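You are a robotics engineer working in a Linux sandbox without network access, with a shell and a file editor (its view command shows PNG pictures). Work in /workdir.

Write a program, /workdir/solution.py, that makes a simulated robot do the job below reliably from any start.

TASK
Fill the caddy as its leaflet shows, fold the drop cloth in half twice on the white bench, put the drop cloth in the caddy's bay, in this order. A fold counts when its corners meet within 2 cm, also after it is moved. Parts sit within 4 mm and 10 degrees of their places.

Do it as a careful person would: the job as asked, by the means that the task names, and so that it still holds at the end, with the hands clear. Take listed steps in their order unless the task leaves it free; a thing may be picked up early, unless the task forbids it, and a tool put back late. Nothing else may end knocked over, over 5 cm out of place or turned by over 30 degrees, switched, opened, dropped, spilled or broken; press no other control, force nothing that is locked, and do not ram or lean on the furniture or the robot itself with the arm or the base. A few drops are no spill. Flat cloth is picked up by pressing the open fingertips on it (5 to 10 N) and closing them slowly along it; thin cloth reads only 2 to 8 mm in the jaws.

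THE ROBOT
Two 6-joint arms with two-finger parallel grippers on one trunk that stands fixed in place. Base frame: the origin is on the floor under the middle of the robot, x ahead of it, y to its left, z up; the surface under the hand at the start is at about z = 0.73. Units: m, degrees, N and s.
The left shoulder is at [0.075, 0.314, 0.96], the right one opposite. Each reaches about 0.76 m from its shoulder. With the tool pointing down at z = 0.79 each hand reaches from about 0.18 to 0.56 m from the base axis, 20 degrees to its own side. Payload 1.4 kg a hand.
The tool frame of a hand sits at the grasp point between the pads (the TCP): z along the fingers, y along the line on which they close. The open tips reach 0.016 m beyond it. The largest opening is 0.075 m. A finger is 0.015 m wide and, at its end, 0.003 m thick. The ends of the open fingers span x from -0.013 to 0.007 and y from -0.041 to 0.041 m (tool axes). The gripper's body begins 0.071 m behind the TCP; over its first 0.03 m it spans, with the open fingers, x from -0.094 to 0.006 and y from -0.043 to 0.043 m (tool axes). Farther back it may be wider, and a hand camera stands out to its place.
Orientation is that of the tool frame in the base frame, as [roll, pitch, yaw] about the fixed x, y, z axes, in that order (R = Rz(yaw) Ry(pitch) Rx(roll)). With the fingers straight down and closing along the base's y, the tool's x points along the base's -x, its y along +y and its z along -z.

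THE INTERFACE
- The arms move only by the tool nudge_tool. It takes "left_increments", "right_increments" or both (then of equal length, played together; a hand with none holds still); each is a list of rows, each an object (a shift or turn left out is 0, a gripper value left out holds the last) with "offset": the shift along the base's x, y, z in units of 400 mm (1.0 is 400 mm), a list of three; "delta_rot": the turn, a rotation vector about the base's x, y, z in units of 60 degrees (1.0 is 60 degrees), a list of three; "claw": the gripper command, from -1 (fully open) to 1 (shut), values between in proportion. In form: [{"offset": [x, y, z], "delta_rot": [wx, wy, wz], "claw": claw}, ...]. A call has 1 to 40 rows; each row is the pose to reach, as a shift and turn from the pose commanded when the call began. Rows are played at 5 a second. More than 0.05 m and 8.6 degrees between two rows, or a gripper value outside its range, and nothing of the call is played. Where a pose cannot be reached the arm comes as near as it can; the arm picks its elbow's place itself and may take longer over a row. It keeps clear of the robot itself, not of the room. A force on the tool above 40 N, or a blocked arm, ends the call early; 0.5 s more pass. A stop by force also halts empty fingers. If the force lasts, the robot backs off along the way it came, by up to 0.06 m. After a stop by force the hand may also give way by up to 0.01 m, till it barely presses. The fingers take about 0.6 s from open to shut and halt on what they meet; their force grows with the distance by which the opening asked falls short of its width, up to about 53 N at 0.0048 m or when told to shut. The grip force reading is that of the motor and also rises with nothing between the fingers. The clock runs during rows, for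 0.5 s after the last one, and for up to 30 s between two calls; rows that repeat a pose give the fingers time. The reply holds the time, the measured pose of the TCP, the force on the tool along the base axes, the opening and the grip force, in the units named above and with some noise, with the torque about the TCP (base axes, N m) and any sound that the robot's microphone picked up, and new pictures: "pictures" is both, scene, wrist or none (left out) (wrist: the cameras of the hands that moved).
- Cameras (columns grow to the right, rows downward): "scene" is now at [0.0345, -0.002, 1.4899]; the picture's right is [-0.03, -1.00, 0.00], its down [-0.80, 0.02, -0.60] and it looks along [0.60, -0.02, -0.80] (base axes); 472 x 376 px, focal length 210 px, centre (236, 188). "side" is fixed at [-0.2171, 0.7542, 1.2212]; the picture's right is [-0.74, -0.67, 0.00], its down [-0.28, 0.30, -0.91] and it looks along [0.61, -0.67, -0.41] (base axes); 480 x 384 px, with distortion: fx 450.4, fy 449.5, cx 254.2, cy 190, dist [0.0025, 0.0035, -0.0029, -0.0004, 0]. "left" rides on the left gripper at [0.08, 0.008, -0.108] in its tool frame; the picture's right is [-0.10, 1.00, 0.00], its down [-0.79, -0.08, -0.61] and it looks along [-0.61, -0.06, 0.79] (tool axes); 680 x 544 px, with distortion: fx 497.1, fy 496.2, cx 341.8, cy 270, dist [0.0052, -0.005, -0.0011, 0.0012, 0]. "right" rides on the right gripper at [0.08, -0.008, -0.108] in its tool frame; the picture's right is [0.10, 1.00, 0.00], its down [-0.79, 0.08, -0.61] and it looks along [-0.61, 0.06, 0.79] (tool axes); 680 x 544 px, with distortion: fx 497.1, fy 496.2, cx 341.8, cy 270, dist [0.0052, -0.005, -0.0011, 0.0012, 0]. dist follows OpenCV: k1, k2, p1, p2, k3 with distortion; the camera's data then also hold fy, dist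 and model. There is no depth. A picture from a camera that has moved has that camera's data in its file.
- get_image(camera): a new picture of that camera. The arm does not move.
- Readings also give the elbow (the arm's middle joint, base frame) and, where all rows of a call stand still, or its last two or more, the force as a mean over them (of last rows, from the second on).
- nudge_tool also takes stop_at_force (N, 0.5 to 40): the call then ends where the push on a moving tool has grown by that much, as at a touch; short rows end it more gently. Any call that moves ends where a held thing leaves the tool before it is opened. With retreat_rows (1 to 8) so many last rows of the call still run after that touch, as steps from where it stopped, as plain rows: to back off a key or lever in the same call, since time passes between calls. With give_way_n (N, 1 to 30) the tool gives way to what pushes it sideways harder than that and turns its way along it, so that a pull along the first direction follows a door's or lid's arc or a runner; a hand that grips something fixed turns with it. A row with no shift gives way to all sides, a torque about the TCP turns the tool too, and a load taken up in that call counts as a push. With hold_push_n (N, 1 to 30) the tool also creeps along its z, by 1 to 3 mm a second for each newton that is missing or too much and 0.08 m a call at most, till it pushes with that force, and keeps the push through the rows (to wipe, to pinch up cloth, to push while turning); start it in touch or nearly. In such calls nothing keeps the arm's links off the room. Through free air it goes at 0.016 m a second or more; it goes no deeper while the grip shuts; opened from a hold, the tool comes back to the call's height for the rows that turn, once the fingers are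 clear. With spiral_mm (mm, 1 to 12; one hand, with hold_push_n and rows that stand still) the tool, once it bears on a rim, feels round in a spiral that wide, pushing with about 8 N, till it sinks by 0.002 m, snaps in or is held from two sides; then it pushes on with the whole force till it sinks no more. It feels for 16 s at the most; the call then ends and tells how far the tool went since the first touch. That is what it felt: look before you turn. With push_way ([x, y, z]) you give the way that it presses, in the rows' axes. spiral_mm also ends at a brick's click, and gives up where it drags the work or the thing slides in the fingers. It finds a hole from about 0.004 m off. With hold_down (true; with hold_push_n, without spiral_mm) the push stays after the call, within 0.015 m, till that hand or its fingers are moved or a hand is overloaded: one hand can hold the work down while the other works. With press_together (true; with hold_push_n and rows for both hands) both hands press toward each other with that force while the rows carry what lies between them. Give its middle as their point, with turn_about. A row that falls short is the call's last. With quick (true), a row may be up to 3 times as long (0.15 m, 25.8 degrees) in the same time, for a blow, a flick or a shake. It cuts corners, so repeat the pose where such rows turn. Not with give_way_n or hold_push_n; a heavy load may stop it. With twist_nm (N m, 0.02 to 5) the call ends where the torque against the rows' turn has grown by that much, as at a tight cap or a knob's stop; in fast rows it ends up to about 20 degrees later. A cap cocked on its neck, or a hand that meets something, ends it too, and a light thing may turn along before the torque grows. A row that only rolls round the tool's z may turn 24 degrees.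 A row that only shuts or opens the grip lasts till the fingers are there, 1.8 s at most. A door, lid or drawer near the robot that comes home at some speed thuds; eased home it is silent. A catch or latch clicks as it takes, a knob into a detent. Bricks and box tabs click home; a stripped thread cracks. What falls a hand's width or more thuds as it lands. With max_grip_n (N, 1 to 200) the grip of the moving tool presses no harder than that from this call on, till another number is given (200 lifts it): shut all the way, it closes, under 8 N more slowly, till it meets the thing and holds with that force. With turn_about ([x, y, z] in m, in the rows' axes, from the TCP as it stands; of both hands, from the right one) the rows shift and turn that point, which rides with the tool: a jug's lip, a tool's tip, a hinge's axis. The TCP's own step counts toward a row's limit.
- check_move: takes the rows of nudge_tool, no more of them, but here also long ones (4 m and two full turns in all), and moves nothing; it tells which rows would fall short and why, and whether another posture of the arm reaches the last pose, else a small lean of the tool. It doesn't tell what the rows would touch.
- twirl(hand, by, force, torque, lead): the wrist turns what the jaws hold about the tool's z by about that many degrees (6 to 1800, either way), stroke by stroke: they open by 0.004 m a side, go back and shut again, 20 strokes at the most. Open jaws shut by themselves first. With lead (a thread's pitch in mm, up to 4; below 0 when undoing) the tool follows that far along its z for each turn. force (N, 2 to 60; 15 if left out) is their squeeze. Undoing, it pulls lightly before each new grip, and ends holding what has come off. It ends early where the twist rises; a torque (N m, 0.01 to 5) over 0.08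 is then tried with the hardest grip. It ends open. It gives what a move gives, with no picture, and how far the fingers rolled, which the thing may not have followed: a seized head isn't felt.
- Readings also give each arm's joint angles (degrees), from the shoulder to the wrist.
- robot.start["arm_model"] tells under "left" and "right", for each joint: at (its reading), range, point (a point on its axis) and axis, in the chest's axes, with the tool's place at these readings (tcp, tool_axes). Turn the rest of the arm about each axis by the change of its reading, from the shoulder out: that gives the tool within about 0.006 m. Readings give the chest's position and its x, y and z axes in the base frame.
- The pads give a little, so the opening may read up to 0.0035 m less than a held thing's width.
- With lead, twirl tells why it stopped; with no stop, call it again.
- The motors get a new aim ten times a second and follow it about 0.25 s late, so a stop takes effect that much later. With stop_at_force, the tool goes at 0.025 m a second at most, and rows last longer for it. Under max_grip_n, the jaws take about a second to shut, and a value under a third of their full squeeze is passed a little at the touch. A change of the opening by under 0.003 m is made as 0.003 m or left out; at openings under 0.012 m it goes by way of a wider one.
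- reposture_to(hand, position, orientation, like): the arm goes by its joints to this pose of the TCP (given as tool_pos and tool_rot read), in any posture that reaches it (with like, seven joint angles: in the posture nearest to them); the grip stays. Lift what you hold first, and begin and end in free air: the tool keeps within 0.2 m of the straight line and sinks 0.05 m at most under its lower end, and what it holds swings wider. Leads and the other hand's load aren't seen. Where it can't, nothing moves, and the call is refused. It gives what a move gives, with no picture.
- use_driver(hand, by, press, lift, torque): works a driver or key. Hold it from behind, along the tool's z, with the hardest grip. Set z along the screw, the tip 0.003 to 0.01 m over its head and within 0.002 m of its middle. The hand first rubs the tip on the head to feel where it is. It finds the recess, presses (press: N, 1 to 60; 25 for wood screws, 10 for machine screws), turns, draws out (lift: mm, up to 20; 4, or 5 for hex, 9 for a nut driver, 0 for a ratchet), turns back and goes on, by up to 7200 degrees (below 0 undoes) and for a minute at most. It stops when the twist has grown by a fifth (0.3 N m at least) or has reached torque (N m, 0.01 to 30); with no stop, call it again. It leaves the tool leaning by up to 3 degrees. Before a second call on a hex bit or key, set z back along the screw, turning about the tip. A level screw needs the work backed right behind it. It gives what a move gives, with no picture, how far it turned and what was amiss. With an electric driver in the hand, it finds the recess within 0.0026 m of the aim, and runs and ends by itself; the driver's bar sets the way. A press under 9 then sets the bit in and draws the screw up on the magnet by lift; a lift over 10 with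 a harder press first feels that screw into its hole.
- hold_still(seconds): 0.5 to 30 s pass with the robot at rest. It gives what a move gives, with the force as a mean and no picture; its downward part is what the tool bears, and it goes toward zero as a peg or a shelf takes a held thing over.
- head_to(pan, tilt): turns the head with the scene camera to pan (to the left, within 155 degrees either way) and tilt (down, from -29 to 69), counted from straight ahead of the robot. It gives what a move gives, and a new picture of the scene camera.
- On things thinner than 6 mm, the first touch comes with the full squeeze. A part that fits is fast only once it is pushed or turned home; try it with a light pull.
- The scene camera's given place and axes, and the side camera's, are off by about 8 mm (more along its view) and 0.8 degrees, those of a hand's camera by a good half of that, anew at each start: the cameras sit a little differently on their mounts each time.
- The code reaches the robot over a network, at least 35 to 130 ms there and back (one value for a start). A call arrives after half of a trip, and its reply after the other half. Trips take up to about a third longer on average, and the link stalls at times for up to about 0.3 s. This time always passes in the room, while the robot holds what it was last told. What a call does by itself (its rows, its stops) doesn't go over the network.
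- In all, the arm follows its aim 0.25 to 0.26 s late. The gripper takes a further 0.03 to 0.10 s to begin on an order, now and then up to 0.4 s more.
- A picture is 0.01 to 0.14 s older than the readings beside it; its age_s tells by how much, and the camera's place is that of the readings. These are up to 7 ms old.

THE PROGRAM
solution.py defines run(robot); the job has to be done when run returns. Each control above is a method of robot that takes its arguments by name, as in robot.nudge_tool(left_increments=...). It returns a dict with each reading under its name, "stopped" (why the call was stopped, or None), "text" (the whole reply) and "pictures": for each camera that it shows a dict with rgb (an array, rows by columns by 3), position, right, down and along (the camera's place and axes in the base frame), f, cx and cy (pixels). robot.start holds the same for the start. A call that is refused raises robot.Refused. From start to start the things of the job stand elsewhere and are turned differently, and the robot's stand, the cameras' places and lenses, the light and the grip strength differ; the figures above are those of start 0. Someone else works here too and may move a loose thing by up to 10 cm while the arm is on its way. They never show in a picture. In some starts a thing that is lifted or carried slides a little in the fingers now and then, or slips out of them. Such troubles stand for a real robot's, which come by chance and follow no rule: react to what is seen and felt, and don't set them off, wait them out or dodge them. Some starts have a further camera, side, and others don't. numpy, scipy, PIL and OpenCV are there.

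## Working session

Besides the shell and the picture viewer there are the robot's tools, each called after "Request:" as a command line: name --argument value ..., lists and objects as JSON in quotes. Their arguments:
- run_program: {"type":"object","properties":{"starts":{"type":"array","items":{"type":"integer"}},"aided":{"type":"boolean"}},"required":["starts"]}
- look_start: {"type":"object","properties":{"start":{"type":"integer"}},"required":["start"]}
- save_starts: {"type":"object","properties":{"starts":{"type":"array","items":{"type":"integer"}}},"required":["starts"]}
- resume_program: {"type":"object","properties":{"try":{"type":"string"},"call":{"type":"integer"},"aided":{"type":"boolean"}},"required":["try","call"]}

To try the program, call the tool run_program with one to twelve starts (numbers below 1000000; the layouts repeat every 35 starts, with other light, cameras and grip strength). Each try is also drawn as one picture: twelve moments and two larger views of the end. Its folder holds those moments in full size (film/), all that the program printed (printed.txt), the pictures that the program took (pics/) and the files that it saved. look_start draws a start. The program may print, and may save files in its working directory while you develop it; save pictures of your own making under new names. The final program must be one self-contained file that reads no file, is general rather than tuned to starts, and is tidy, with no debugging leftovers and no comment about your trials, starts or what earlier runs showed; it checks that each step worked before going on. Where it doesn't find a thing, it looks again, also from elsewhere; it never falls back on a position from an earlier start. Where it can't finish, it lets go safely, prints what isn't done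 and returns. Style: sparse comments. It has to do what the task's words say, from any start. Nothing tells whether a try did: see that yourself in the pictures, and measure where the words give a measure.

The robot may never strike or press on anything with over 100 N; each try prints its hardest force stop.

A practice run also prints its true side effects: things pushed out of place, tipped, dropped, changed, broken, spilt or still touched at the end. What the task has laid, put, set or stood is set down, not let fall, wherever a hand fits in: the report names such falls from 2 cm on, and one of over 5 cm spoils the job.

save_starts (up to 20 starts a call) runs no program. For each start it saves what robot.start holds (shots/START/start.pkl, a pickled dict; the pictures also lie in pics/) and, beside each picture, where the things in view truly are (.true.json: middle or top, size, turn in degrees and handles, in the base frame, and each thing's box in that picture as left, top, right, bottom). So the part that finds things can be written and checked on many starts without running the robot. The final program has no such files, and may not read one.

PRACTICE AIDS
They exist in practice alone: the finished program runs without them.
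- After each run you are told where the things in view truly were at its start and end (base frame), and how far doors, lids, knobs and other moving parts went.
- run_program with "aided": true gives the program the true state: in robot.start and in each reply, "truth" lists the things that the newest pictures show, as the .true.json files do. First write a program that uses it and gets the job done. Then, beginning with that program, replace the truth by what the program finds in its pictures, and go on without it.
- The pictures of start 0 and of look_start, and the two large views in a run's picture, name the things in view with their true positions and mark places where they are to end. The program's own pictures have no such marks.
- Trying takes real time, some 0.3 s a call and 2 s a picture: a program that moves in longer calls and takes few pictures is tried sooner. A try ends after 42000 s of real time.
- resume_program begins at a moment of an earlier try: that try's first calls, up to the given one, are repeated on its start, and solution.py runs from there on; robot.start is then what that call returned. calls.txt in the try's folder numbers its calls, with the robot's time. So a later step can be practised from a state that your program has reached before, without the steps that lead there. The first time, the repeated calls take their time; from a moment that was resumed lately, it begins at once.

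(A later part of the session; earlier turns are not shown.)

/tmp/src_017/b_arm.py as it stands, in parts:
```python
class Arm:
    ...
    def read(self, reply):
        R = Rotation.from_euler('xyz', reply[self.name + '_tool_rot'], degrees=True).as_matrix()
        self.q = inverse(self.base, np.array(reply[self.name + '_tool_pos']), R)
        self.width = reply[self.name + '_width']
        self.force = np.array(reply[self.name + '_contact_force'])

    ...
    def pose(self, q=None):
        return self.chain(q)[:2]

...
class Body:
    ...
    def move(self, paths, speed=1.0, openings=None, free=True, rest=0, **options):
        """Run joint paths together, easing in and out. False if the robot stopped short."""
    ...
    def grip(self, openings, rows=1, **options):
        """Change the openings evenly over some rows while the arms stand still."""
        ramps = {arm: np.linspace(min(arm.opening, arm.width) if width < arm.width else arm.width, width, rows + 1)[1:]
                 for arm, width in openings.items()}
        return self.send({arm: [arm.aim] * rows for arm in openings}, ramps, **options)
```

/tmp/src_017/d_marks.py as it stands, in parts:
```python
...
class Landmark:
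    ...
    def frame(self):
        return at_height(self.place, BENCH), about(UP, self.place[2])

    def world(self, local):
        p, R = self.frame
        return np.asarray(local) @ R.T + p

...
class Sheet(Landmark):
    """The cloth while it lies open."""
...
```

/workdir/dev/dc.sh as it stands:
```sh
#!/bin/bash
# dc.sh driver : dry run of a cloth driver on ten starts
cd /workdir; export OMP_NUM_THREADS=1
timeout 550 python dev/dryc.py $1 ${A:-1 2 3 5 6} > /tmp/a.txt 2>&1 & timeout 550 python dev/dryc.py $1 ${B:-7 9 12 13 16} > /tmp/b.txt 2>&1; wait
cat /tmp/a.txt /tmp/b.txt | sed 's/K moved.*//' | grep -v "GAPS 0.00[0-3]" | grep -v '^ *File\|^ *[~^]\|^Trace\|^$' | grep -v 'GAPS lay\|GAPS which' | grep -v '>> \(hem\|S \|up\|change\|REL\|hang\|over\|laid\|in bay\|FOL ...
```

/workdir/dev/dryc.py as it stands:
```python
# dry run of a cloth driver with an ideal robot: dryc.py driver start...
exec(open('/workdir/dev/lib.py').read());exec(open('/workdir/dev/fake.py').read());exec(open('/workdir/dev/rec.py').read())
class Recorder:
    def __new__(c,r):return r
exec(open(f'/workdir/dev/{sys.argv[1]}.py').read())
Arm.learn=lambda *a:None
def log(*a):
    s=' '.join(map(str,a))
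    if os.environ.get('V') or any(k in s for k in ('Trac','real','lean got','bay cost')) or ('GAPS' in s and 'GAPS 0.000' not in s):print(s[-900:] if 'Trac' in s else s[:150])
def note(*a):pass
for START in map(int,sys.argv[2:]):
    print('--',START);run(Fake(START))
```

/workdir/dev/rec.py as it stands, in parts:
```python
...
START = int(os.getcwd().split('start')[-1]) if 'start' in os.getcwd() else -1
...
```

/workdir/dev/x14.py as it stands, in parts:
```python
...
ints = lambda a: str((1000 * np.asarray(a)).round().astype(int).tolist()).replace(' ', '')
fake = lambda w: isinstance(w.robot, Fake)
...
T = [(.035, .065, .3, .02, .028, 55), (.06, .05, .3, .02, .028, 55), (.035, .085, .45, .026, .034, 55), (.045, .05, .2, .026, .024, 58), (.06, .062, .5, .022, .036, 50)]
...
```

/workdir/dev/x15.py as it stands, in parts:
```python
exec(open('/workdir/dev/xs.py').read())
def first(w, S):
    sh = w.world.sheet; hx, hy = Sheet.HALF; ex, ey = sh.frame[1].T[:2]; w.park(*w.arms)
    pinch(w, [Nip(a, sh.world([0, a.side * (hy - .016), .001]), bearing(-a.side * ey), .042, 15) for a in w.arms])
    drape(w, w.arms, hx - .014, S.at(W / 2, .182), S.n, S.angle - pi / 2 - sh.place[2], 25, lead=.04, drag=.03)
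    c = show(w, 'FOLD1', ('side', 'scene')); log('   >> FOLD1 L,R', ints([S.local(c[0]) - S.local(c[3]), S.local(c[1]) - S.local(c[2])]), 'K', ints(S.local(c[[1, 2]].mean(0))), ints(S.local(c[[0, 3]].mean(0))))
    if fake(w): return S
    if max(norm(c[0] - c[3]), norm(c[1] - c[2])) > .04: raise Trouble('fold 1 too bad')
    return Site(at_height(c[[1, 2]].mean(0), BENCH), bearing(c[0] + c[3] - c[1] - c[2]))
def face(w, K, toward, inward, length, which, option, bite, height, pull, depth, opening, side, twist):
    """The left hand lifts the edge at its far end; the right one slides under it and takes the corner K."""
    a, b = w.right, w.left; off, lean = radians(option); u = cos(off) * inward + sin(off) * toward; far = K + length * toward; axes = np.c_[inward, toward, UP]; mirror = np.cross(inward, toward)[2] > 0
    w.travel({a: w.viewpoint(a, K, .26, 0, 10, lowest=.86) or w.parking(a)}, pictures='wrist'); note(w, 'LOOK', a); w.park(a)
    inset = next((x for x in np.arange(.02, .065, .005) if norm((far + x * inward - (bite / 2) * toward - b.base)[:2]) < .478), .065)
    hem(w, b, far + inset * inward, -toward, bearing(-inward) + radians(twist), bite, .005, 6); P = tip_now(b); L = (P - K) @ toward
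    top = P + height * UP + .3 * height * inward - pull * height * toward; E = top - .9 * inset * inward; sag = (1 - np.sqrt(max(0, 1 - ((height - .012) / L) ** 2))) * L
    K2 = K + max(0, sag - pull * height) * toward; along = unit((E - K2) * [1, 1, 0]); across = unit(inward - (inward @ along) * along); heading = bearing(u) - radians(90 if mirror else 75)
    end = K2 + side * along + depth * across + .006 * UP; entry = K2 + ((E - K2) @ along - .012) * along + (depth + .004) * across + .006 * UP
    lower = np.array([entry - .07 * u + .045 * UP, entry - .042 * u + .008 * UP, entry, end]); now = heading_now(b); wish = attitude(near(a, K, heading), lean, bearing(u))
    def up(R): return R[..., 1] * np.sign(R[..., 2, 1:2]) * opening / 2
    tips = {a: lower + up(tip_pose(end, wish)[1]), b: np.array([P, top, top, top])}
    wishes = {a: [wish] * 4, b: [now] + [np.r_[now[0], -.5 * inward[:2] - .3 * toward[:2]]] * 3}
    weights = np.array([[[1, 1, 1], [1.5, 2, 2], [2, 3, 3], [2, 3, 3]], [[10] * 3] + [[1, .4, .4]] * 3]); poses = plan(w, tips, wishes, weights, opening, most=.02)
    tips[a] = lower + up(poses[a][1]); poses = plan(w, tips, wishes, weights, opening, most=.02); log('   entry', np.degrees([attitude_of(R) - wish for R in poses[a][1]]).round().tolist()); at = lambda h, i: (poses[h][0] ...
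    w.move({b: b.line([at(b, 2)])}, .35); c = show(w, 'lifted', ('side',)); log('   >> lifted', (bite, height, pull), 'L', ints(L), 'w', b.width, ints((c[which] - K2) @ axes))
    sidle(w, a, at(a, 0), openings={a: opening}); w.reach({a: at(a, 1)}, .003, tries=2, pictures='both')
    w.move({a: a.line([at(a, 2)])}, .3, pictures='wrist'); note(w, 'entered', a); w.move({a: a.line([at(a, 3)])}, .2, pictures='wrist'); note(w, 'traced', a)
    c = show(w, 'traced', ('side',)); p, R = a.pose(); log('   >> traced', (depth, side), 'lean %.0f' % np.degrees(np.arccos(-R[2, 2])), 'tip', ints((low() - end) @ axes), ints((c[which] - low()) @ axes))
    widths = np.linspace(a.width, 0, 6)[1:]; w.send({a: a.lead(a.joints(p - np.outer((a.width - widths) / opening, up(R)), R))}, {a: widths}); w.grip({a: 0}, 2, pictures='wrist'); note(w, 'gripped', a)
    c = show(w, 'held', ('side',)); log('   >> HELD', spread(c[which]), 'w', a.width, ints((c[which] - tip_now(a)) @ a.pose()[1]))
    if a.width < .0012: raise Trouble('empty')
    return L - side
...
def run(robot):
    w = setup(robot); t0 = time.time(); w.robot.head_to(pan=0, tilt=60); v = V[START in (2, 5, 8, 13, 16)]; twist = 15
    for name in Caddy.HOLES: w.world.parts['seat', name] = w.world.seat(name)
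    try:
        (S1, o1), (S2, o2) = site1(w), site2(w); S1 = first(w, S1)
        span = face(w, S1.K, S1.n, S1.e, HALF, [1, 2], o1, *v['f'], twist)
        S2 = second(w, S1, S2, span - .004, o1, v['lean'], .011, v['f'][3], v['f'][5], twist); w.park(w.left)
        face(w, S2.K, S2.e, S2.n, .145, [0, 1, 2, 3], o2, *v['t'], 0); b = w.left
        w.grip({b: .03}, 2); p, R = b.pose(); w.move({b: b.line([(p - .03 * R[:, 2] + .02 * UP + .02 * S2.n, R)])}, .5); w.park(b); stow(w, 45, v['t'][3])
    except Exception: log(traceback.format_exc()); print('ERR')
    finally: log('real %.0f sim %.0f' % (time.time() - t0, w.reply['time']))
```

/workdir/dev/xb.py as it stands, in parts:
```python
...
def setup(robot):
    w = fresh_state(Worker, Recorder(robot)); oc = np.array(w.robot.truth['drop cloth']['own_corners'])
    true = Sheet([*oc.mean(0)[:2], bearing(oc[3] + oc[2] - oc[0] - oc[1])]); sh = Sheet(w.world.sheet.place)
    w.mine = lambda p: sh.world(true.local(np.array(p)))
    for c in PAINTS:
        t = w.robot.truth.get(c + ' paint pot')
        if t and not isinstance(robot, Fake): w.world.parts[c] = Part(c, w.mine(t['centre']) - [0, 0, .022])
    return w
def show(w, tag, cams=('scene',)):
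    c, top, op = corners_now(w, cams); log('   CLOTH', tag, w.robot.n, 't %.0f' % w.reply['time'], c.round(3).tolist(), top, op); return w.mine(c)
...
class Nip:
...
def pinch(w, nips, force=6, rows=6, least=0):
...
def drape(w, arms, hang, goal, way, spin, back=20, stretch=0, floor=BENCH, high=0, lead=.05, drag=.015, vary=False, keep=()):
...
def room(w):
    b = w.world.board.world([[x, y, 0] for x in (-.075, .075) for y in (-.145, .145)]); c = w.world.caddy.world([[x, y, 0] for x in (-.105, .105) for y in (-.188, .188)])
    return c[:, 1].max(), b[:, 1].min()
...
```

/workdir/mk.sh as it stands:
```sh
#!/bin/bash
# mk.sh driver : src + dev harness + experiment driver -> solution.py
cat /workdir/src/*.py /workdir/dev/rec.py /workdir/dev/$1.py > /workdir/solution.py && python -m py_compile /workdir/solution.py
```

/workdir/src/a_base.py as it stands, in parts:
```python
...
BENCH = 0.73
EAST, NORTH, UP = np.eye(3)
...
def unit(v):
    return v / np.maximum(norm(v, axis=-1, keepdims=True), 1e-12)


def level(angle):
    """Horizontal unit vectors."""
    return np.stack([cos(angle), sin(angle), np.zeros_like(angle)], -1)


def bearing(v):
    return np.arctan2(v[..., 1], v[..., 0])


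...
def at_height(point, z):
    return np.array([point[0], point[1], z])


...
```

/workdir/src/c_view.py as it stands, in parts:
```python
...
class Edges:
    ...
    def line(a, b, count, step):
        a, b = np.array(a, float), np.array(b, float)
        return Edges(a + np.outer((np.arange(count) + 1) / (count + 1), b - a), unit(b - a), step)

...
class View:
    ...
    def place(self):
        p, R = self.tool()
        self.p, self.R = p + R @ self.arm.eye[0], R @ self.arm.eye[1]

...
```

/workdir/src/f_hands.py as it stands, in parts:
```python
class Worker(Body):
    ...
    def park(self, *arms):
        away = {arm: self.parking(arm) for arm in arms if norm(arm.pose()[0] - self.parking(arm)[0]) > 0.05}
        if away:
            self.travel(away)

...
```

```bash
cd /workdir
cat > dev/x16.py <<'E'
exec(open('/workdir/dev/xs.py').read())
def first(w, c1=-52):
    sh = w.world.sheet; hx, hy = Sheet.HALF; ex, ey = sh.frame[1].T[:2]; w.park(*w.arms); low, high = room(w)
    C = np.array([max(CX, sh.place[0] - .075), np.clip(0, low + .19, max(high - .18, low + .19)), BENCH]); way = level(radians(c1))
    pinch(w, [Nip(a, sh.world([0, a.side * (hy - .016), .001]), bearing(-a.side * ey), .042, 15) for a in w.arms])
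    drape(w, w.arms, hx - .014, C + way * .085, way, radians(c1) - sh.place[2], 35, lead=.04, drag=.03)
    c = show(w, 'FOLD1', ('side', 'scene')); side = np.cross(UP, way); log('   >> FOLD1', ints([(c[0] - c[3]) @ np.c_[way, side], (c[1] - c[2]) @ np.c_[way, side]]))
    if fake(w): c = np.array([C - .1 * way + s * .147 * side for s in (1, -1, -1, 1)])
    return c
COMBOS = [(f, o) for f in (4, 9, 15, 22) for o in (.03, .042)]
def run(robot):
    w = setup(robot); t0 = time.time(); w.robot.head_to(pan=0, tilt=60); k = (1, 2, 3, 5, 7, 8, 12, 13, 15, 16).index(START)
    try:
        c = first(w); a = w.left; w.park(w.right)
        for j in range(3):
            side = unit((c[0] + c[3] - c[1] - c[2]) * [1, 1, 0]); way = np.cross(side, UP); L, R = (c[0] + c[3]) / 2, (c[1] + c[2]) / 2
            at = at_height(((L + R) / 2, L - .063 * side, R + .063 * side)[j], BENCH + .002); n = 3 * k + j
            force, opening = COMBOS[(n + n // 24) % 8]; lean = (25, 3)[n // 8 % 2]; inset = (.009, .016)[(n // 2 + n // 8) % 2]
            try: pinch(w, [Nip(a, at + inset * way, bearing(way), opening, lean)], force)
            except Trouble as t: log('   >> skipped', t); continue
            d = show(w, 'pinched', ('side', 'scene')); m = (d - c) @ side * [-1, 1, 1, -1]; x = (d - c) @ way
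            log('   >> TRIAL', j, 'F', force, 'o', ints(opening), 'lean %.0f' % np.degrees(np.arccos(-a.pose()[1][2, 2])), 'inset', ints(inset), 'w %.1f' % (1000 * a.width), 'top', ints(m[[0, 1]]), 'bottom', ints(m[[3, 2]]), 'x', ints(x))
            p, Rr = a.pose(); w.grip({a: .016}, 2); w.move({a: a.line([(p - .04 * Rr[:, 2], Rr)])}, .4, pictures='wrist')
            if not fake(w): c = show(w, 'free', ('side', 'scene'))
    except Exception: log(traceback.format_exc()); print('ERR')
    finally: log('real %.0f sim %.0f' % (time.time() - t0, w.reply['time']))
E
CX=.405 A="1 2 3 5 7" B="8 12 13 15 16" dev/dc.sh x16; sed -i 's/^COMBOS/CX = .405\nCOMBOS/' dev/x16.py; ./mk.sh x16
```

```text
-- 1;real 2 sim 85;
-- 2;real 2 sim 84;
-- 3;real 4 sim 85;
-- 5;real 2 sim 84;
-- 7;real 3 sim 84;
-- 8;real 2 sim 85;
-- 12;real 3 sim 84;
-- 13;real 3 sim 85;
-- 15;real 2 sim 84;
-- 16;real 5 sim 84;
```

Request:
run_program --starts '[1,2,3,5,7,8,12,13,15,16]' --aided true

```text
start 1: the program ran to its end; ended at 102 s after 64 calls; force stops 0; side effects: none; picture: runs/024_start1/film.png
truly, at the start (base frame, m): paint caddy middle [0.388, -0.405, 0.748], turned -81.0 degrees; red paint pot middle [0.282, 0.275, 0.764], turned -7.0 degrees; yellow paint pot middle [0.55, 0.272, 0.745], turned 87.0 degrees; green paint pot middle [0.23, 0.196, 0.764], turned 110.0 degrees; blue paint pot middle [0.359, 0.35, 0.752], turned -53.0 degrees; black paint pot middle [0.302, 0.342, 0.752], turned 129.0 degrees; stencil brush middle [0.475, 0.298, 0.791], turned -90.0 degrees; stencil brush middle [0.475, 0.246, 0.791], turned -90.0 degrees; stencil brush middle [0.475, 0.194, 0.791], turned -90.0 degrees; drop cloth middle [0.395, -0.02, 0.731],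 its own corners [[0.195, 0.127, 0.731], [0.197, -0.168, 0.731], [0.593, -0.166, 0.731], [0.593, 0.125, 0.731]], 99% lying open; white bench top [0.495, -0.27, 0.73], turned -90.0 degrees; caddy's bay top [0.442, -0.397, 0.736], turned -81.0 degrees; brown project board middle [0.37, 0.245, 0.745], turned -90.0 degrees; paint caddy leaflet middle [0.714, -0.039, 0.863], turned -90.0 degrees
truly, at the end (base frame, m): paint caddy middle [0.388, -0.405, 0.748], turned -81.0 degrees; red paint pot middle [0.282, 0.275, 0.764], turned -7.0 degrees; yellow paint pot middle [0.55, 0.272, 0.745], turned 87.0 degrees; green paint pot middle [0.23, 0.196, 0.764], turned 110.0 degrees; blue paint pot middle [0.359, 0.35, 0.752], turned -53.0 degrees; black paint pot middle [0.302, 0.342, 0.752], turned 129.0 degrees; stencil brush middle [0.475, 0.298, 0.791], turned -90.0 degrees; stencil brush middle [0.475, 0.246, 0.791], turned -90.0 degrees; stencil brush middle [0.475, 0.194, 0.791], turned -90.0 degrees; drop cloth middle [0.412, 0.003, 0.733], its own corners [[0.448, 0.159, 0.731], [0.253, 0.018, 0.734], [0.245, 0.001, 0.733], [0.478, 0.155, 0.731]], 49% lying open; white bench top [0.495, -0.27, 0.73], turned -90.0 degrees; caddy's bay top [0.442, -0.397, 0.736], turned -81.0 degrees; brown project board middle [0.37, 0.245, 0.745], turned -90.0 degrees; paint caddy leaflet middle [0.714, -0.039, 0.863], turned -90.0 degrees; tile collage leaflet middle [0.564, 0.03, 0.508], turned -90.0 degrees

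start 2: the program ran to its end; ended at 109 s after 67 calls; force stops 0; side effects: none; picture: runs/024_start2/film.png
truly, at the start (base frame, m): paint caddy middle [0.532, -0.352, 0.748], turned -73.0 degrees; red paint pot middle [0.638, 0.333, 0.745], turned 95.0 degrees; yellow paint pot middle [0.51, 0.31, 0.764], turned 71.0 degrees; green paint pot middle [0.354, 0.388, 0.745], turned 7.0 degrees; blue paint pot middle [0.295, 0.261, 0.752], turned -104.0 degrees; white paint pot middle [0.542, 0.205, 0.752], turned -159.0 degrees; black paint pot middle [0.552, 0.422, 0.752], turned 22.0 degrees; stencil brush middle [0.557, 0.351, 0.791], turned -84.0 degrees; stencil brush middle [0.563, 0.3, 0.791], turned -84.0 degrees; stencil brush middle [0.568, 0.248, 0.791], turned -84.0 degrees; drop cloth middle [0.445, 0.03, 0.731], its own corners [[0.245, 0.177, 0.731], [0.247, -0.118, 0.731], [0.643, -0.116, 0.731], [0.643, 0.175, 0.731]], 99% lying open; white bench top [0.545, -0.22, 0.73], turned -90.0 degrees; caddy's bay top [0.585, -0.336, 0.736], turned -73.0 degrees; brown project board middle [0.459, 0.288, 0.745], turned -84.0 degrees
truly, at the end (base frame, m): paint caddy middle [0.532, -0.352, 0.748], turned -73.0 degrees; red paint pot middle [0.638, 0.333, 0.745], turned 95.0 degrees; yellow paint pot middle [0.51, 0.31, 0.764], turned 71.0 degrees; green paint pot middle [0.354, 0.388, 0.745], turned 7.0 degrees; blue paint pot middle [0.295, 0.261, 0.752], turned -104.0 degrees; white paint pot middle [0.542, 0.205, 0.752], turned -159.0 degrees; black paint pot middle [0.552, 0.422, 0.752], turned 22.0 degrees; stencil brush middle [0.557, 0.351, 0.791], turned -84.0 degrees; stencil brush middle [0.563, 0.3, 0.791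], turned -84.0 degrees; stencil brush middle [0.568, 0.248, 0.791], turned -84.0 degrees; drop cloth middle [0.404, 0.0, 0.733], its own corners [[0.458, 0.159, 0.732], [0.238, 0.005, 0.736], [0.24, 0.003, 0.733], [0.47, 0.153, 0.731]], 50% lying open; white bench top [0.545, -0.22, 0.73], turned -90.0 degrees; caddy's bay top [0.585, -0.336, 0.736], turned -73.0 degrees; brown project board middle [0.459, 0.288, 0.745], turned -84.0 degrees

start 3: the program ran to its end; ended at 105 s after 67 calls; force stops 0; side effects: none; picture: runs/024_start3/film.png
truly, at the start (base frame, m): paint caddy middle [0.483, -0.323, 0.748], turned 82.0 degrees; red paint pot middle [0.518, 0.361, 0.752], turned 51.0 degrees; yellow paint pot middle [0.646, 0.196, 0.752], turned -145.0 degrees; green paint pot middle [0.62, 0.272, 0.752], turned 55.0 degrees; blue paint pot middle [0.488, 0.179, 0.764], turned -91.0 degrees; white paint pot middle [0.393, 0.356, 0.745], turned 176.0 degrees; black paint pot middle [0.305, 0.362, 0.752], turned -56.0 degrees; stencil brush middle [0.543, 0.273, 0.791], turned -94.0 degrees; stencil brush middle [0.539, 0.221, 0.791], turned -94.0 degrees; stencil brush middle [0.535, 0.169, 0.791], turned -94.0 degrees; drop cloth middle [0.495, -0.02, 0.731], its own corners [[0.295, 0.127, 0.731], [0.297, -0.168, 0.731], [0.693, -0.166, 0.731], [0.693, 0.125, 0.731]], 99% lying open; white bench top [0.595, -0.27, 0.73], turned -90.0 degrees; caddy's bay top [0.428, -0.316, 0.736], turned 82.0 degrees; brown project board middle [0.434, 0.229, 0.745], turned -94.0 degrees
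truly, at the end (base frame, m): paint caddy middle [0.483, -0.323, 0.748], turned 82.0 degrees; red paint pot middle [0.518, 0.361, 0.752], turned 51.0 degrees; yellow paint pot middle [0.646, 0.196, 0.752], turned -145.0 degrees; green paint pot middle [0.62, 0.272, 0.752], turned 55.0 degrees; blue paint pot middle [0.488, 0.179, 0.764], turned -91.0 degrees; white paint pot middle [0.393, 0.356, 0.745], turned 176.0 degrees; black paint pot middle [0.305, 0.362, 0.752], turned -56.0 degrees; stencil brush middle [0.543, 0.273, 0.791], turned -94.0 degrees; stencil brush middle [0.539, 0.221, 0.791], turned -94.0 degrees; stencil brush middle [0.535, 0.169, 0.791], turned -94.0 degrees; drop cloth middle [0.431, 0.008, 0.733], its own corners [[0.479, 0.157, 0.751], [0.265, 0.025, 0.732], [0.259, -0.003, 0.734], [0.485, 0.149, 0.742]], 50% lying open; white bench top [0.595, -0.27, 0.73], turned -90.0 degrees; caddy's bay top [0.428, -0.316, 0.736], turned 82.0 degrees; brown project board middle [0.434, 0.229, 0.745], turned -94.0 degrees

start 5: the program ran to its end; ended at 109 s after 71 calls; force stops 0; side effects: none; picture: runs/024_start5/film.png
truly, at the start (base frame, m): paint caddy middle [0.509, -0.343, 0.748], turned 167.0 degrees; red paint pot middle [0.387, 0.524, 0.752], turned 116.0 degrees; yellow paint pot middle [0.31, 0.499, 0.752], turned -164.0 degrees; green paint pot middle [0.612, 0.471, 0.745], turned -72.0 degrees; blue paint pot middle [0.448, 0.435, 0.764], turned 38.0 degrees; white paint pot middle [0.331, 0.28, 0.753], turned -127.0 degrees; black paint pot middle [0.325, 0.405, 0.764], turned 84.0 degrees; stencil brush middle [0.535, 0.432, 0.791], turned -87.0 degrees; stencil brush middle [0.538, 0.38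, 0.791], turned -87.0 degrees; stencil brush middle [0.541, 0.328, 0.791], turned -87.0 degrees; drop cloth middle [0.445, 0.13, 0.731], its own corners [[0.245, 0.277, 0.731], [0.247, -0.018, 0.731], [0.643, -0.016, 0.731], [0.643, 0.275, 0.731]], 99% lying open; white bench top [0.545, -0.12, 0.73], turned -90.0 degrees; brown project board middle [0.433, 0.375, 0.745], turned -87.0 degrees
truly, at the end (base frame, m): paint caddy middle [0.509, -0.343, 0.748], turned 167.0 degrees; red paint pot middle [0.387, 0.524, 0.752], turned 116.0 degrees; yellow paint pot middle [0.31, 0.499, 0.752], turned -164.0 degrees; green paint pot middle [0.612, 0.471, 0.745], turned -72.0 degrees; blue paint pot middle [0.448, 0.435, 0.764], turned 38.0 degrees; white paint pot middle [0.386, 0.28, 0.752], turned -46.0 degrees; black paint pot middle [0.325, 0.405, 0.764], turned 84.0 degrees; stencil brush middle [0.535, 0.432, 0.791], turned -87.0 degrees; stencil brush middle [0.538, 0.38, 0.791], turned -87.0 degrees; stencil brush middle [0.541, 0.328, 0.791], turned -87.0 degrees; drop cloth middle [0.388, 0.063, 0.732], its own corners [[0.439, 0.226, 0.733], [0.23, 0.067, 0.733], [0.219, 0.052, 0.733], [0.438, 0.222, 0.731]], 50% lying open; white bench top [0.545, -0.12, 0.73], turned -90.0 degrees; caddy's bay top [0.497, -0.396, 0.736], turned 167.0 degrees; brown project board middle [0.433, 0.375, 0.745], turned -87.0 degrees

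start 7: the program ran to its end; ended at 113 s after 68 calls; force stops 0; side effects: none; picture: runs/024_start7/film.png
truly, at the start (base frame, m): paint caddy middle [0.419, -0.316, 0.748], turned -94.0 degrees; red paint pot middle [0.333, 0.286, 0.764], turned 71.0 degrees; yellow paint pot middle [0.566, 0.276, 0.752], turned 147.0 degrees; green paint pot middle [0.38, 0.372, 0.752], turned 52.0 degrees; blue paint pot middle [0.483, 0.399, 0.752], turned -45.0 degrees; white paint pot middle [0.235, 0.415, 0.752], turned -143.0 degrees; black paint pot middle [0.268, 0.224, 0.764], turned -127.0 degrees; stencil brush middle [0.469, 0.334, 0.791], turned -85.0 degrees; stencil brush middle [0.474, 0.283, 0.791], turned -85.0 degrees; stencil brush middle [0.479, 0.231, 0.791], turned -85.0 degrees; drop cloth middle [0.431, 0.046, 0.732], its own corners [[0.24, 0.199, 0.75], [0.226, -0.092, 0.731], [0.623, -0.109, 0.731], [0.635, 0.181, 0.731]], 100% lying open; white bench top [0.545, -0.22, 0.73], turned -90.0 degrees; caddy's bay top [0.474, -0.319, 0.736], turned -94.0 degrees; brown project board middle [0.369, 0.273, 0.745], turned -85.0 degrees
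truly, at the end (base frame, m): paint caddy middle [0.419, -0.316, 0.748], turned -94.0 degrees; red paint pot middle [0.333, 0.286, 0.764], turned 71.0 degrees; yellow paint pot middle [0.566, 0.276, 0.752], turned 147.0 degrees; green paint pot middle [0.38, 0.372, 0.752], turned 52.0 degrees; blue paint pot middle [0.483, 0.399, 0.752], turned -45.0 degrees; white paint pot middle [0.235, 0.415, 0.752], turned -143.0 degrees; black paint pot middle [0.268, 0.224, 0.764], turned -127.0 degrees; stencil brush middle [0.469, 0.334, 0.791], turned -85.0 degrees; stencil brush middle [0.474, 0.283, 0.791], turned -85.0 degrees; stencil brush middle [0.479, 0.231, 0.791], turned -85.0 degrees; drop cloth middle [0.405, 0.008, 0.733], its own corners [[0.437, 0.165, 0.736], [0.249, 0.013, 0.732], [0.234, -0.013, 0.733], [0.45, 0.163, 0.731]], 50% lying open; white bench top [0.545, -0.22, 0.73], turned -90.0 degrees; caddy's bay top [0.474, -0.319, 0.736], turned -94.0 degrees; brown project board middle [0.369, 0.273, 0.745], turned -85.0 degrees

start 8: the program ran to its end; ended at 106 s after 70 calls; force stops 0; side effects: none; picture: runs/024_start8/film.png
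truly, at the start (base frame, m): paint caddy middle [0.437, -0.273, 0.748], turned -94.0 degrees; red paint pot middle [0.31, 0.425, 0.752], turned -180.0 degrees; yellow paint pot middle [0.407, 0.43, 0.752], turned 80.0 degrees; green paint pot middle [0.593, 0.278, 0.745], turned -83.0 degrees; blue paint pot middle [0.293, 0.256, 0.764], turned 173.0 degrees; white paint pot middle [0.55, 0.4, 0.752], turned -136.0 degrees; black paint pot middle [0.21, 0.289, 0.752], turned -1.0 degrees; stencil brush middle [0.515, 0.341, 0.791], turned -84.0 degrees; stencil brush middle [0.521, 0.29, 0.791], turned -84.0 degrees; stencil brush middle [0.526, 0.238, 0.791], turned -84.0 degrees; drop cloth middle [0.445, 0.049, 0.731], its own corners [[0.236, 0.182, 0.731], [0.257, -0.112, 0.731], [0.653, -0.083, 0.731], [0.632, 0.206, 0.731]], 100% lying open; caddy's bay top [0.492, -0.277, 0.736], turned -94.0 degrees; brown project board middle [0.416, 0.279, 0.745], turned -84.0 degrees
truly, at the end (base frame, m): paint caddy middle [0.437, -0.273, 0.748], turned -94.0 degrees; red paint pot middle [0.31, 0.425, 0.752], turned -180.0 degrees; yellow paint pot middle [0.407, 0.43, 0.752], turned 80.0 degrees; green paint pot middle [0.593, 0.278, 0.745], turned -83.0 degrees; blue paint pot middle [0.293, 0.256, 0.764], turned 173.0 degrees; white paint pot middle [0.55, 0.4, 0.752], turned -136.0 degrees; black paint pot middle [0.21, 0.289, 0.752], turned -1.0 degrees; stencil brush middle [0.515, 0.341, 0.791], turned -84.0 degrees; stencil brush middle [0.521, 0.29, 0.791], turned -84.0 degrees; stencil brush middle [0.526, 0.238, 0.791], turned -84.0 degrees; drop cloth middle [0.409, 0.042, 0.733], its own corners [[0.445, 0.202, 0.737], [0.249, 0.046, 0.733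], [0.242, 0.03, 0.732], [0.468, 0.197, 0.731]], 50% lying open; white bench top [0.545, -0.22, 0.73], turned -90.0 degrees; caddy's bay top [0.492, -0.277, 0.736], turned -94.0 degrees; brown project board middle [0.416, 0.279, 0.745], turned -84.0 degrees

start 12: the program ran to its end; ended at 113 s after 70 calls; force stops 0; side effects: none; picture: runs/024_start12/film.png
truly, at the start (base frame, m): paint caddy middle [0.463, -0.342, 0.748], turned -95.0 degrees; red paint pot middle [0.3, 0.4, 0.752], turned 131.0 degrees; yellow paint pot middle [0.246, 0.281, 0.764], turned 99.0 degrees; green paint pot middle [0.268, 0.222, 0.764], turned -112.0 degrees; blue paint pot middle [0.575, 0.367, 0.752], turned 54.0 degrees; white paint pot middle [0.485, 0.413, 0.752], turned -81.0 degrees; black paint pot middle [0.553, 0.236, 0.752], turned -104.0 degrees; stencil brush middle [0.487, 0.341, 0.791], turned -87.0 degrees; stencil brush middle [0.49, 0.289, 0.791], turned -87.0 degrees; stencil brush middle [0.493, 0.237, 0.791], turned -87.0 degrees; drop cloth middle [0.445, 0.03, 0.731], its own corners [[0.245, 0.177, 0.731], [0.247, -0.118, 0.731], [0.643, -0.116, 0.731], [0.643, 0.175, 0.731]], 99% lying open; white bench top [0.545, -0.22, 0.73], turned -90.0 degrees; caddy's bay top [0.518, -0.347, 0.736], turned -95.0 degrees; brown project board middle [0.385, 0.283, 0.745], turned -87.0 degrees
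truly, at the end (base frame, m): paint caddy middle [0.463, -0.342, 0.748], turned -95.0 degrees; red paint pot middle [0.3, 0.4, 0.752], turned 131.0 degrees; yellow paint pot middle [0.246, 0.281, 0.764], turned 99.0 degrees; green paint pot middle [0.268, 0.222, 0.764], turned -112.0 degrees; blue paint pot middle [0.575, 0.367, 0.752], turned 54.0 degrees; white paint pot middle [0.485, 0.413, 0.752], turned -81.0 degrees; black paint pot middle [0.553, 0.236, 0.752], turned -104.0 degrees; stencil brush middle [0.487, 0.341, 0.791], turned -87.0 degrees; stencil brush middle [0.49, 0.289, 0.791], turned -87.0 degrees; stencil brush middle [0.493, 0.237, 0.791], turned -87.0 degrees; drop cloth middle [0.409, 0.008, 0.733], its own corners [[0.447, 0.162, 0.732], [0.25, 0.026, 0.733], [0.245, 0.01, 0.732], [0.472, 0.158, 0.731]], 49% lying open; white bench top [0.545, -0.22, 0.73], turned -90.0 degrees; caddy's bay top [0.518, -0.347, 0.736], turned -95.0 degrees; brown project board middle [0.385, 0.283, 0.745], turned -87.0 degrees

start 13: the program ran to its end; ended at 114 s after 64 calls; force stops 0; side effects: none; picture: runs/024_start13/film.png
truly, at the start (base frame, m): paint caddy middle [0.467, -0.285, 0.748], turned -172.0 degrees; red paint pot middle [0.314, 0.478, 0.752], turned 119.0 degrees; yellow paint pot middle [0.387, 0.371, 0.764], turned -169.0 degrees; green paint pot middle [0.574, 0.453, 0.752], turned -55.0 degrees; blue paint pot middle [0.566, 0.374, 0.752], turned -176.0 degrees; white paint pot middle [0.475, 0.53, 0.752], turned -91.0 degrees; black paint pot middle [0.427, 0.317, 0.764], turned -116.0 degrees; stencil brush middle [0.486, 0.424, 0.791], turned -94.0 degrees; stencil brush middle [0.483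, 0.372, 0.791], turned -94.0 degrees; stencil brush middle [0.479, 0.32, 0.791], turned -94.0 degrees; drop cloth middle [0.445, 0.13, 0.731], its own corners [[0.245, 0.277, 0.731], [0.247, -0.018, 0.731], [0.643, -0.016, 0.731], [0.643, 0.275, 0.731]], 99% lying open; white bench top [0.545, -0.12, 0.73], turned -90.0 degrees; caddy's bay top [0.474, -0.34, 0.736], turned -172.0 degrees; brown project board middle [0.378, 0.38, 0.745], turned -94.0 degrees
truly, at the end (base frame, m): paint caddy middle [0.467, -0.285, 0.748], turned -172.0 degrees; red paint pot middle [0.314, 0.478, 0.752], turned 119.0 degrees; yellow paint pot middle [0.387, 0.371, 0.764], turned -169.0 degrees; green paint pot middle [0.574, 0.453, 0.752], turned -55.0 degrees; blue paint pot middle [0.566, 0.374, 0.752], turned -176.0 degrees; white paint pot middle [0.475, 0.53, 0.752], turned -91.0 degrees; black paint pot middle [0.427, 0.317, 0.764], turned -116.0 degrees; stencil brush middle [0.486, 0.424, 0.791], turned -94.0 degrees; stencil brush middle [0.483, 0.372, 0.791], turned -94.0 degrees; stencil brush middle [0.479, 0.32, 0.791], turned -94.0 degrees; drop cloth middle [0.412, 0.116, 0.733], its own corners [[0.448, 0.272, 0.731], [0.255, 0.125, 0.733], [0.247, 0.115, 0.733], [0.467, 0.272, 0.731]], 49% lying open; white bench top [0.545, -0.12, 0.73], turned -90.0 degrees; caddy's bay top [0.474, -0.34, 0.736], turned -172.0 degrees; brown project board middle [0.378, 0.38, 0.745], turned -94.0 degrees

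start 15: the program ran to its end; ended at 105 s after 65 calls; force stops 0; side effects: none; picture: runs/024_start15/film.png
truly, at the start (base frame, m): paint caddy middle [0.398, -0.405, 0.748], turned 14.0 degrees; red paint pot middle [0.582, 0.341, 0.745], turned 93.0 degrees; yellow paint pot middle [0.458, 0.252, 0.764], turned 102.0 degrees; green paint pot middle [0.354, 0.42, 0.752], turned -46.0 degrees; blue paint pot middle [0.591, 0.286, 0.752], turned 74.0 degrees; white paint pot middle [0.467, 0.431, 0.752], turned -70.0 degrees; black paint pot middle [0.412, 0.223, 0.764], turned -72.0 degrees; stencil brush middle [0.497, 0.347, 0.791], turned -85.0 degrees; stencil brush middle [0.502, 0.295, 0.791], turned -85.0 degrees; stencil brush middle [0.506, 0.243, 0.791], turned -85.0 degrees; drop cloth middle [0.445, 0.03, 0.731], its own corners [[0.245, 0.177, 0.731], [0.247, -0.118, 0.731], [0.643, -0.116, 0.731], [0.643, 0.175, 0.731]], 99% lying open; white bench top [0.545, -0.22, 0.73], turned -90.0 degrees; caddy's bay top [0.385, -0.351, 0.736], turned 14.0 degrees; brown project board middle [0.397, 0.286, 0.745], turned -85.0 degrees
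truly, at the end (base frame, m): paint caddy middle [0.398, -0.405, 0.748], turned 14.0 degrees; red paint pot middle [0.582, 0.341, 0.745], turned 93.0 degrees; yellow paint pot middle [0.458, 0.252, 0.764], turned 102.0 degrees; green paint pot middle [0.354, 0.42, 0.752], turned -46.0 degrees; blue paint pot middle [0.591, 0.286, 0.752], turned 74.0 degrees; white paint pot middle [0.467, 0.431, 0.752], turned -70.0 degrees; black paint pot middle [0.412, 0.223, 0.764], turned -72.0 degrees; stencil brush middle [0.497, 0.347, 0.791], turned -85.0 degrees; stencil brush middle [0.502, 0.295, 0.791], turned -85.0 degrees; stencil brush middle [0.506, 0.243, 0.791], turned -85.0 degrees; drop cloth middle [0.399, 0.002, 0.732], its own corners [[0.448, 0.16, 0.731], [0.238, 0.01, 0.733], [0.229, -0.003, 0.733], [0.46, 0.159, 0.731]], 50% lying open; white bench top [0.545, -0.22, 0.73], turned -90.0 degrees; caddy's bay top [0.385, -0.351, 0.736], turned 14.0 degrees; brown project board middle [0.397, 0.286, 0.745], turned -85.0 degrees

start 16: the program ran to its end; ended at 113 s after 66 calls; force stops 0; side effects: none; picture: runs/024_start16/film.png
truly, at the start (base frame, m): paint caddy middle [0.483, -0.393, 0.748], turned 79.0 degrees; red paint pot middle [0.581, 0.352, 0.752], turned 19.0 degrees; yellow paint pot middle [0.272, 0.334, 0.752], turned 32.0 degrees; green paint pot middle [0.412, 0.368, 0.752], turned 144.0 degrees; blue paint pot middle [0.596, 0.193, 0.752], turned -18.0 degrees; white paint pot middle [0.401, 0.254, 0.764], turned 37.0 degrees; black paint pot middle [0.237, 0.202, 0.764], turned -17.0 degrees; stencil brush middle [0.474, 0.279, 0.791], turned -95.0 degrees; stencil brush middle [0.47, 0.227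, 0.791], turned -95.0 degrees; stencil brush middle [0.466, 0.176, 0.791], turned -95.0 degrees; drop cloth middle [0.445, -0.02, 0.731], its own corners [[0.245, 0.127, 0.731], [0.247, -0.168, 0.731], [0.643, -0.166, 0.731], [0.643, 0.125, 0.731]], 99% lying open; white bench top [0.545, -0.27, 0.73], turned -90.0 degrees; caddy's bay top [0.429, -0.383, 0.736], turned 79.0 degrees; brown project board middle [0.365, 0.236, 0.745], turned -95.0 degrees
truly, at the end (base frame, m): paint caddy middle [0.483, -0.393, 0.748], turned 79.0 degrees; red paint pot middle [0.581, 0.352, 0.752], turned 19.0 degrees; yellow paint pot middle [0.272, 0.334, 0.752], turned 32.0 degrees; green paint pot middle [0.412, 0.368, 0.752], turned 144.0 degrees; blue paint pot middle [0.596, 0.193, 0.752], turned -18.0 degrees; white paint pot middle [0.401, 0.254, 0.764], turned 37.0 degrees; black paint pot middle [0.237, 0.202, 0.764], turned -17.0 degrees; stencil brush middle [0.474, 0.279, 0.791], turned -95.0 degrees; stencil brush middle [0.47, 0.227, 0.791], turned -95.0 degrees; stencil brush middle [0.466, 0.176, 0.791], turned -95.0 degrees; drop cloth middle [0.4, -0.015, 0.732], its own corners [[0.453, 0.146, 0.734], [0.242, -0.012, 0.733], [0.229, -0.028, 0.733], [0.453, 0.142, 0.731]], 50% lying open; white bench top [0.545, -0.27, 0.73], turned -90.0 degrees; caddy's bay top [0.429, -0.383, 0.736], turned 79.0 degrees; brown project board middle [0.365, 0.236, 0.745], turned -95.0 degrees
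```

```bash
cd /workdir; grep ">> FOLD1" runs/024_start*/log.txt | cut -c10-; grep ">> TRIAL" runs/024_start*/log.txt | sed 's/runs.024_start//; s/.log.txt:   >> TRIAL//' | sort -k4,4n -k6,6n; grep -h "skipped\|Error" runs/024_start*/log.txt; grep "closed left" runs/024_start*/log.txt | grep -v "stop None" | cut -c1-200
```

```text
start1/log.txt:   >> FOLD1 [[-3,2],[-3,2]]
start12/log.txt:   >> FOLD1 [[-9,2],[-5,0]]
start13/log.txt:   >> FOLD1 [[-5,1],[-2,1]]
start15/log.txt:   >> FOLD1 [[-3,2],[-4,3]]
start16/log.txt:   >> FOLD1 [[10,14],[-2,14]]
start2/log.txt:   >> FOLD1 [[-6,3],[-6,3]]
start3/log.txt:   >> FOLD1 [[-4,2],[-6,4]]
start5/log.txt:   >> FOLD1 [[-3,3],[-2,3]]
start7/log.txt:   >> FOLD1 [[-3,2],[-5,2]]
start8/log.txt:   >> FOLD1 [[-7,3],[-7,4]]
1 0 F 4 o 30 lean 26 inset 9 w 1.6 top [18,19] bottom [0,5] x [-18,-13,-6,-3]
3 2 F 4 o 30 lean 3 inset 16 w 0.0 top [-1,-2] bottom [0,1] x [0,1,-1,0]
8 1 F 4 o 30 lean 26 inset 9 w 1.8 top [25,-3] bottom [6,-1] x [-10,0,0,1]
1 1 F 4 o 42 lean 26 inset 9 w 2.6 top [30,11] bottom [18,13] x [-9,-8,-11,-11]
15 0 F 4 o 42 lean 4 inset 16 w 3.0 top [22,20] bottom [20,17] x [-17,-15,-16,-16]
5 0 F 4 o 42 lean 4 inset 16 w 2.6 top [21,18] bottom [20,5] x [-17,-15,-9,-16]
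8 2 F 4 o 42 lean 26 inset 9 w 2.1 top [0,20] bottom [0,5] x [0,2,0,0]
1 2 F 9 o 30 lean 26 inset 16 w 2.2 top [-5,15] bottom [-4,5] x [0,3,0,0]
12 0 F 9 o 30 lean 26 inset 16 w 2.0 top [20,18] bottom [5,4] x [-12,-12,-3,-3]
15 1 F 9 o 30 lean 3 inset 16 w 7.2 top [28,-2] bottom [6,-3] x [-9,0,1,-4]
5 1 F 9 o 30 lean 3 inset 9 w 0.0 top [2,0] bottom [2,0] x [-1,0,0,-2]
12 1 F 9 o 42 lean 26 inset 16 w 3.4 top [21,12] bottom [16,18] x [-4,-12,-14,-7]
15 2 F 9 o 42 lean 3 inset 9 w 2.3 top [-4,20] bottom [-1,5] x [-1,-2,-2,0]
2 0 F 9 o 42 lean 26 inset 16 w 4.2 top [18,18] bottom [13,21] x [-10,-14,-18,-9]
5 2 F 9 o 42 lean 3 inset 9 w 2.3 top [4,14] bottom [4,15] x [-7,3,-8,-7]
12 2 F 15 o 30 lean 25 inset 9 w 2.0 top [-1,16] bottom [-1,12] x [1,2,-2,0]
16 0 F 15 o 30 lean 3 inset 9 w 0.8 top [4,7] bottom [2,6] x [-5,-4,-4,-2]
2 1 F 15 o 30 lean 26 inset 9 w 1.7 top [25,-3] bottom [9,-3] x [-7,1,1,-2]
7 0 F 15 o 30 lean 4 inset 16 w 1.6 top [17,18] bottom [14,17] x [-15,-15,-17,-13]
13 0 F 15 o 42 lean 25 inset 9 w 6.5 top [18,19] bottom [17,19] x [-12,-11,-11,-11]
16 1 F 15 o 42 lean 3 inset 16 w 2.2 top [32,11] bottom [23,10] x [-17,-8,-8,-12]
2 2 F 15 o 42 lean 26 inset 9 w 6.2 top [-3,20] bottom [-1,21] x [-1,-3,-3,-2]
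7 1 F 15 o 42 lean 3 inset 16 w 2.2 top [25,26] bottom [17,0] x [-5,-10,-2,-2]
13 1 F 22 o 30 lean 26 inset 16 w 2.0 top [30,3] bottom [5,2] x [-11,-3,-3,-6]
16 2 F 22 o 30 lean 3 inset 16 w 7.1 top [-3,11] bottom [-4,7] x [-7,-5,-4,-1]
3 0 F 22 o 30 lean 24 inset 16 w 7.8 top [13,34] bottom [7,6] x [-11,-21,-6,-5]
7 2 F 22 o 30 lean 3 inset 9 w 0.0 top [-3,8] bottom [-2,6] x [0,1,-4,0]
13 2 F 22 o 42 lean 26 inset 16 w 5.5 top [-3,20] bottom [-2,6] x [-1,-3,-2,-1]
3 1 F 22 o 42 lean 25 inset 16 w 2.3 top [16,7] bottom [17,13] x [-9,-9,-11,-13]
8 0 F 22 o 42 lean 3 inset 9 w 2.3 top [21,22] bottom [18,18] x [-17,-17,-16,-16]
runs/024_start12/log.txt:46 closed left p [0.4286 0.1136 0.7488] pitch 25.6 F [0.5 0.3 2.8] w 0.0282 g 0.0 stop stopped in row 2 (left hand): the held thing left the tool; the commanded pose is now th
runs/024_start15/log.txt:56 closed left p [0.2948 0.0327 0.7473] pitch 3.0 F [ 0.3 -0.3  4. ] w 0.0194 g 1.8 stop stopped in row 3 (left hand): the held thing left the tool; the commanded pose is now 
runs/024_start16/log.txt:44 closed left p [0.4347 0.0906 0.7472] pitch 3.0 F [-0.3 -0.3  3.4] w 0.0281 g 0.0 stop stopped in row 2 (left hand): the held thing left the tool; the commanded pose is now 
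runs/024_start2/log.txt:58 closed left p [0.2983 0.0334 0.7476] pitch 25.7 F [-1.1 -0.2  2.6] w 0.0143 g 0.0 stop stopped in row 4 (left hand): the held thing left the tool; the commanded pose is now 
runs/024_start5/log.txt:32 closed left p [0.3705 0.1107 0.7484] pitch 3.5 F [0.1 0.2 2.9] w 0.0125 g 6.7 stop stopped in row 4 (left hand): the held thing left the tool; the commanded pose is now the 
runs/024_start5/log.txt:34 closed left p [0.3709 0.1108 0.7483] pitch 3.5 F [-0.6  0.7  2.9] w 0.0063 g 0.1 stop stopped in row 1 (left hand): the held thing left the tool; the commanded pose is now t
runs/024_start7/log.txt:29 closed left p [0.3555 0.0647 0.7467] pitch 3.7 F [-0.4 -0.2  3.5] w 0.0189 g 1.8 stop stopped in row 2 (left hand): the held thing left the tool; the commanded pose is now t
runs/024_start7/log.txt:31 closed left p [0.3556 0.0644 0.7467] pitch 3.6 F [0.9 0.4 4.1] w 0.0048 g 0.1 stop stopped in row 3 (left hand): the held thing left the tool; the commanded pose is now the 
runs/024_start8/log.txt:30 closed left p [0.3631 0.0945 0.7472] pitch 2.7 F [-0.4  0.6  3.6] w 0.0278 g 0.1 stop stopped in row 2 (left hand): the held thing left the tool; the commanded pose is now t
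runs/024_start8/log.txt:32 closed left p [0.3634 0.0945 0.747 ] pitch 2.6 F [ 0.7 -0.1  3.8] w 0.0138 g 0.1 stop stopped in row 2 (left hand): the held thing left the tool; the commanded pose is now t
```

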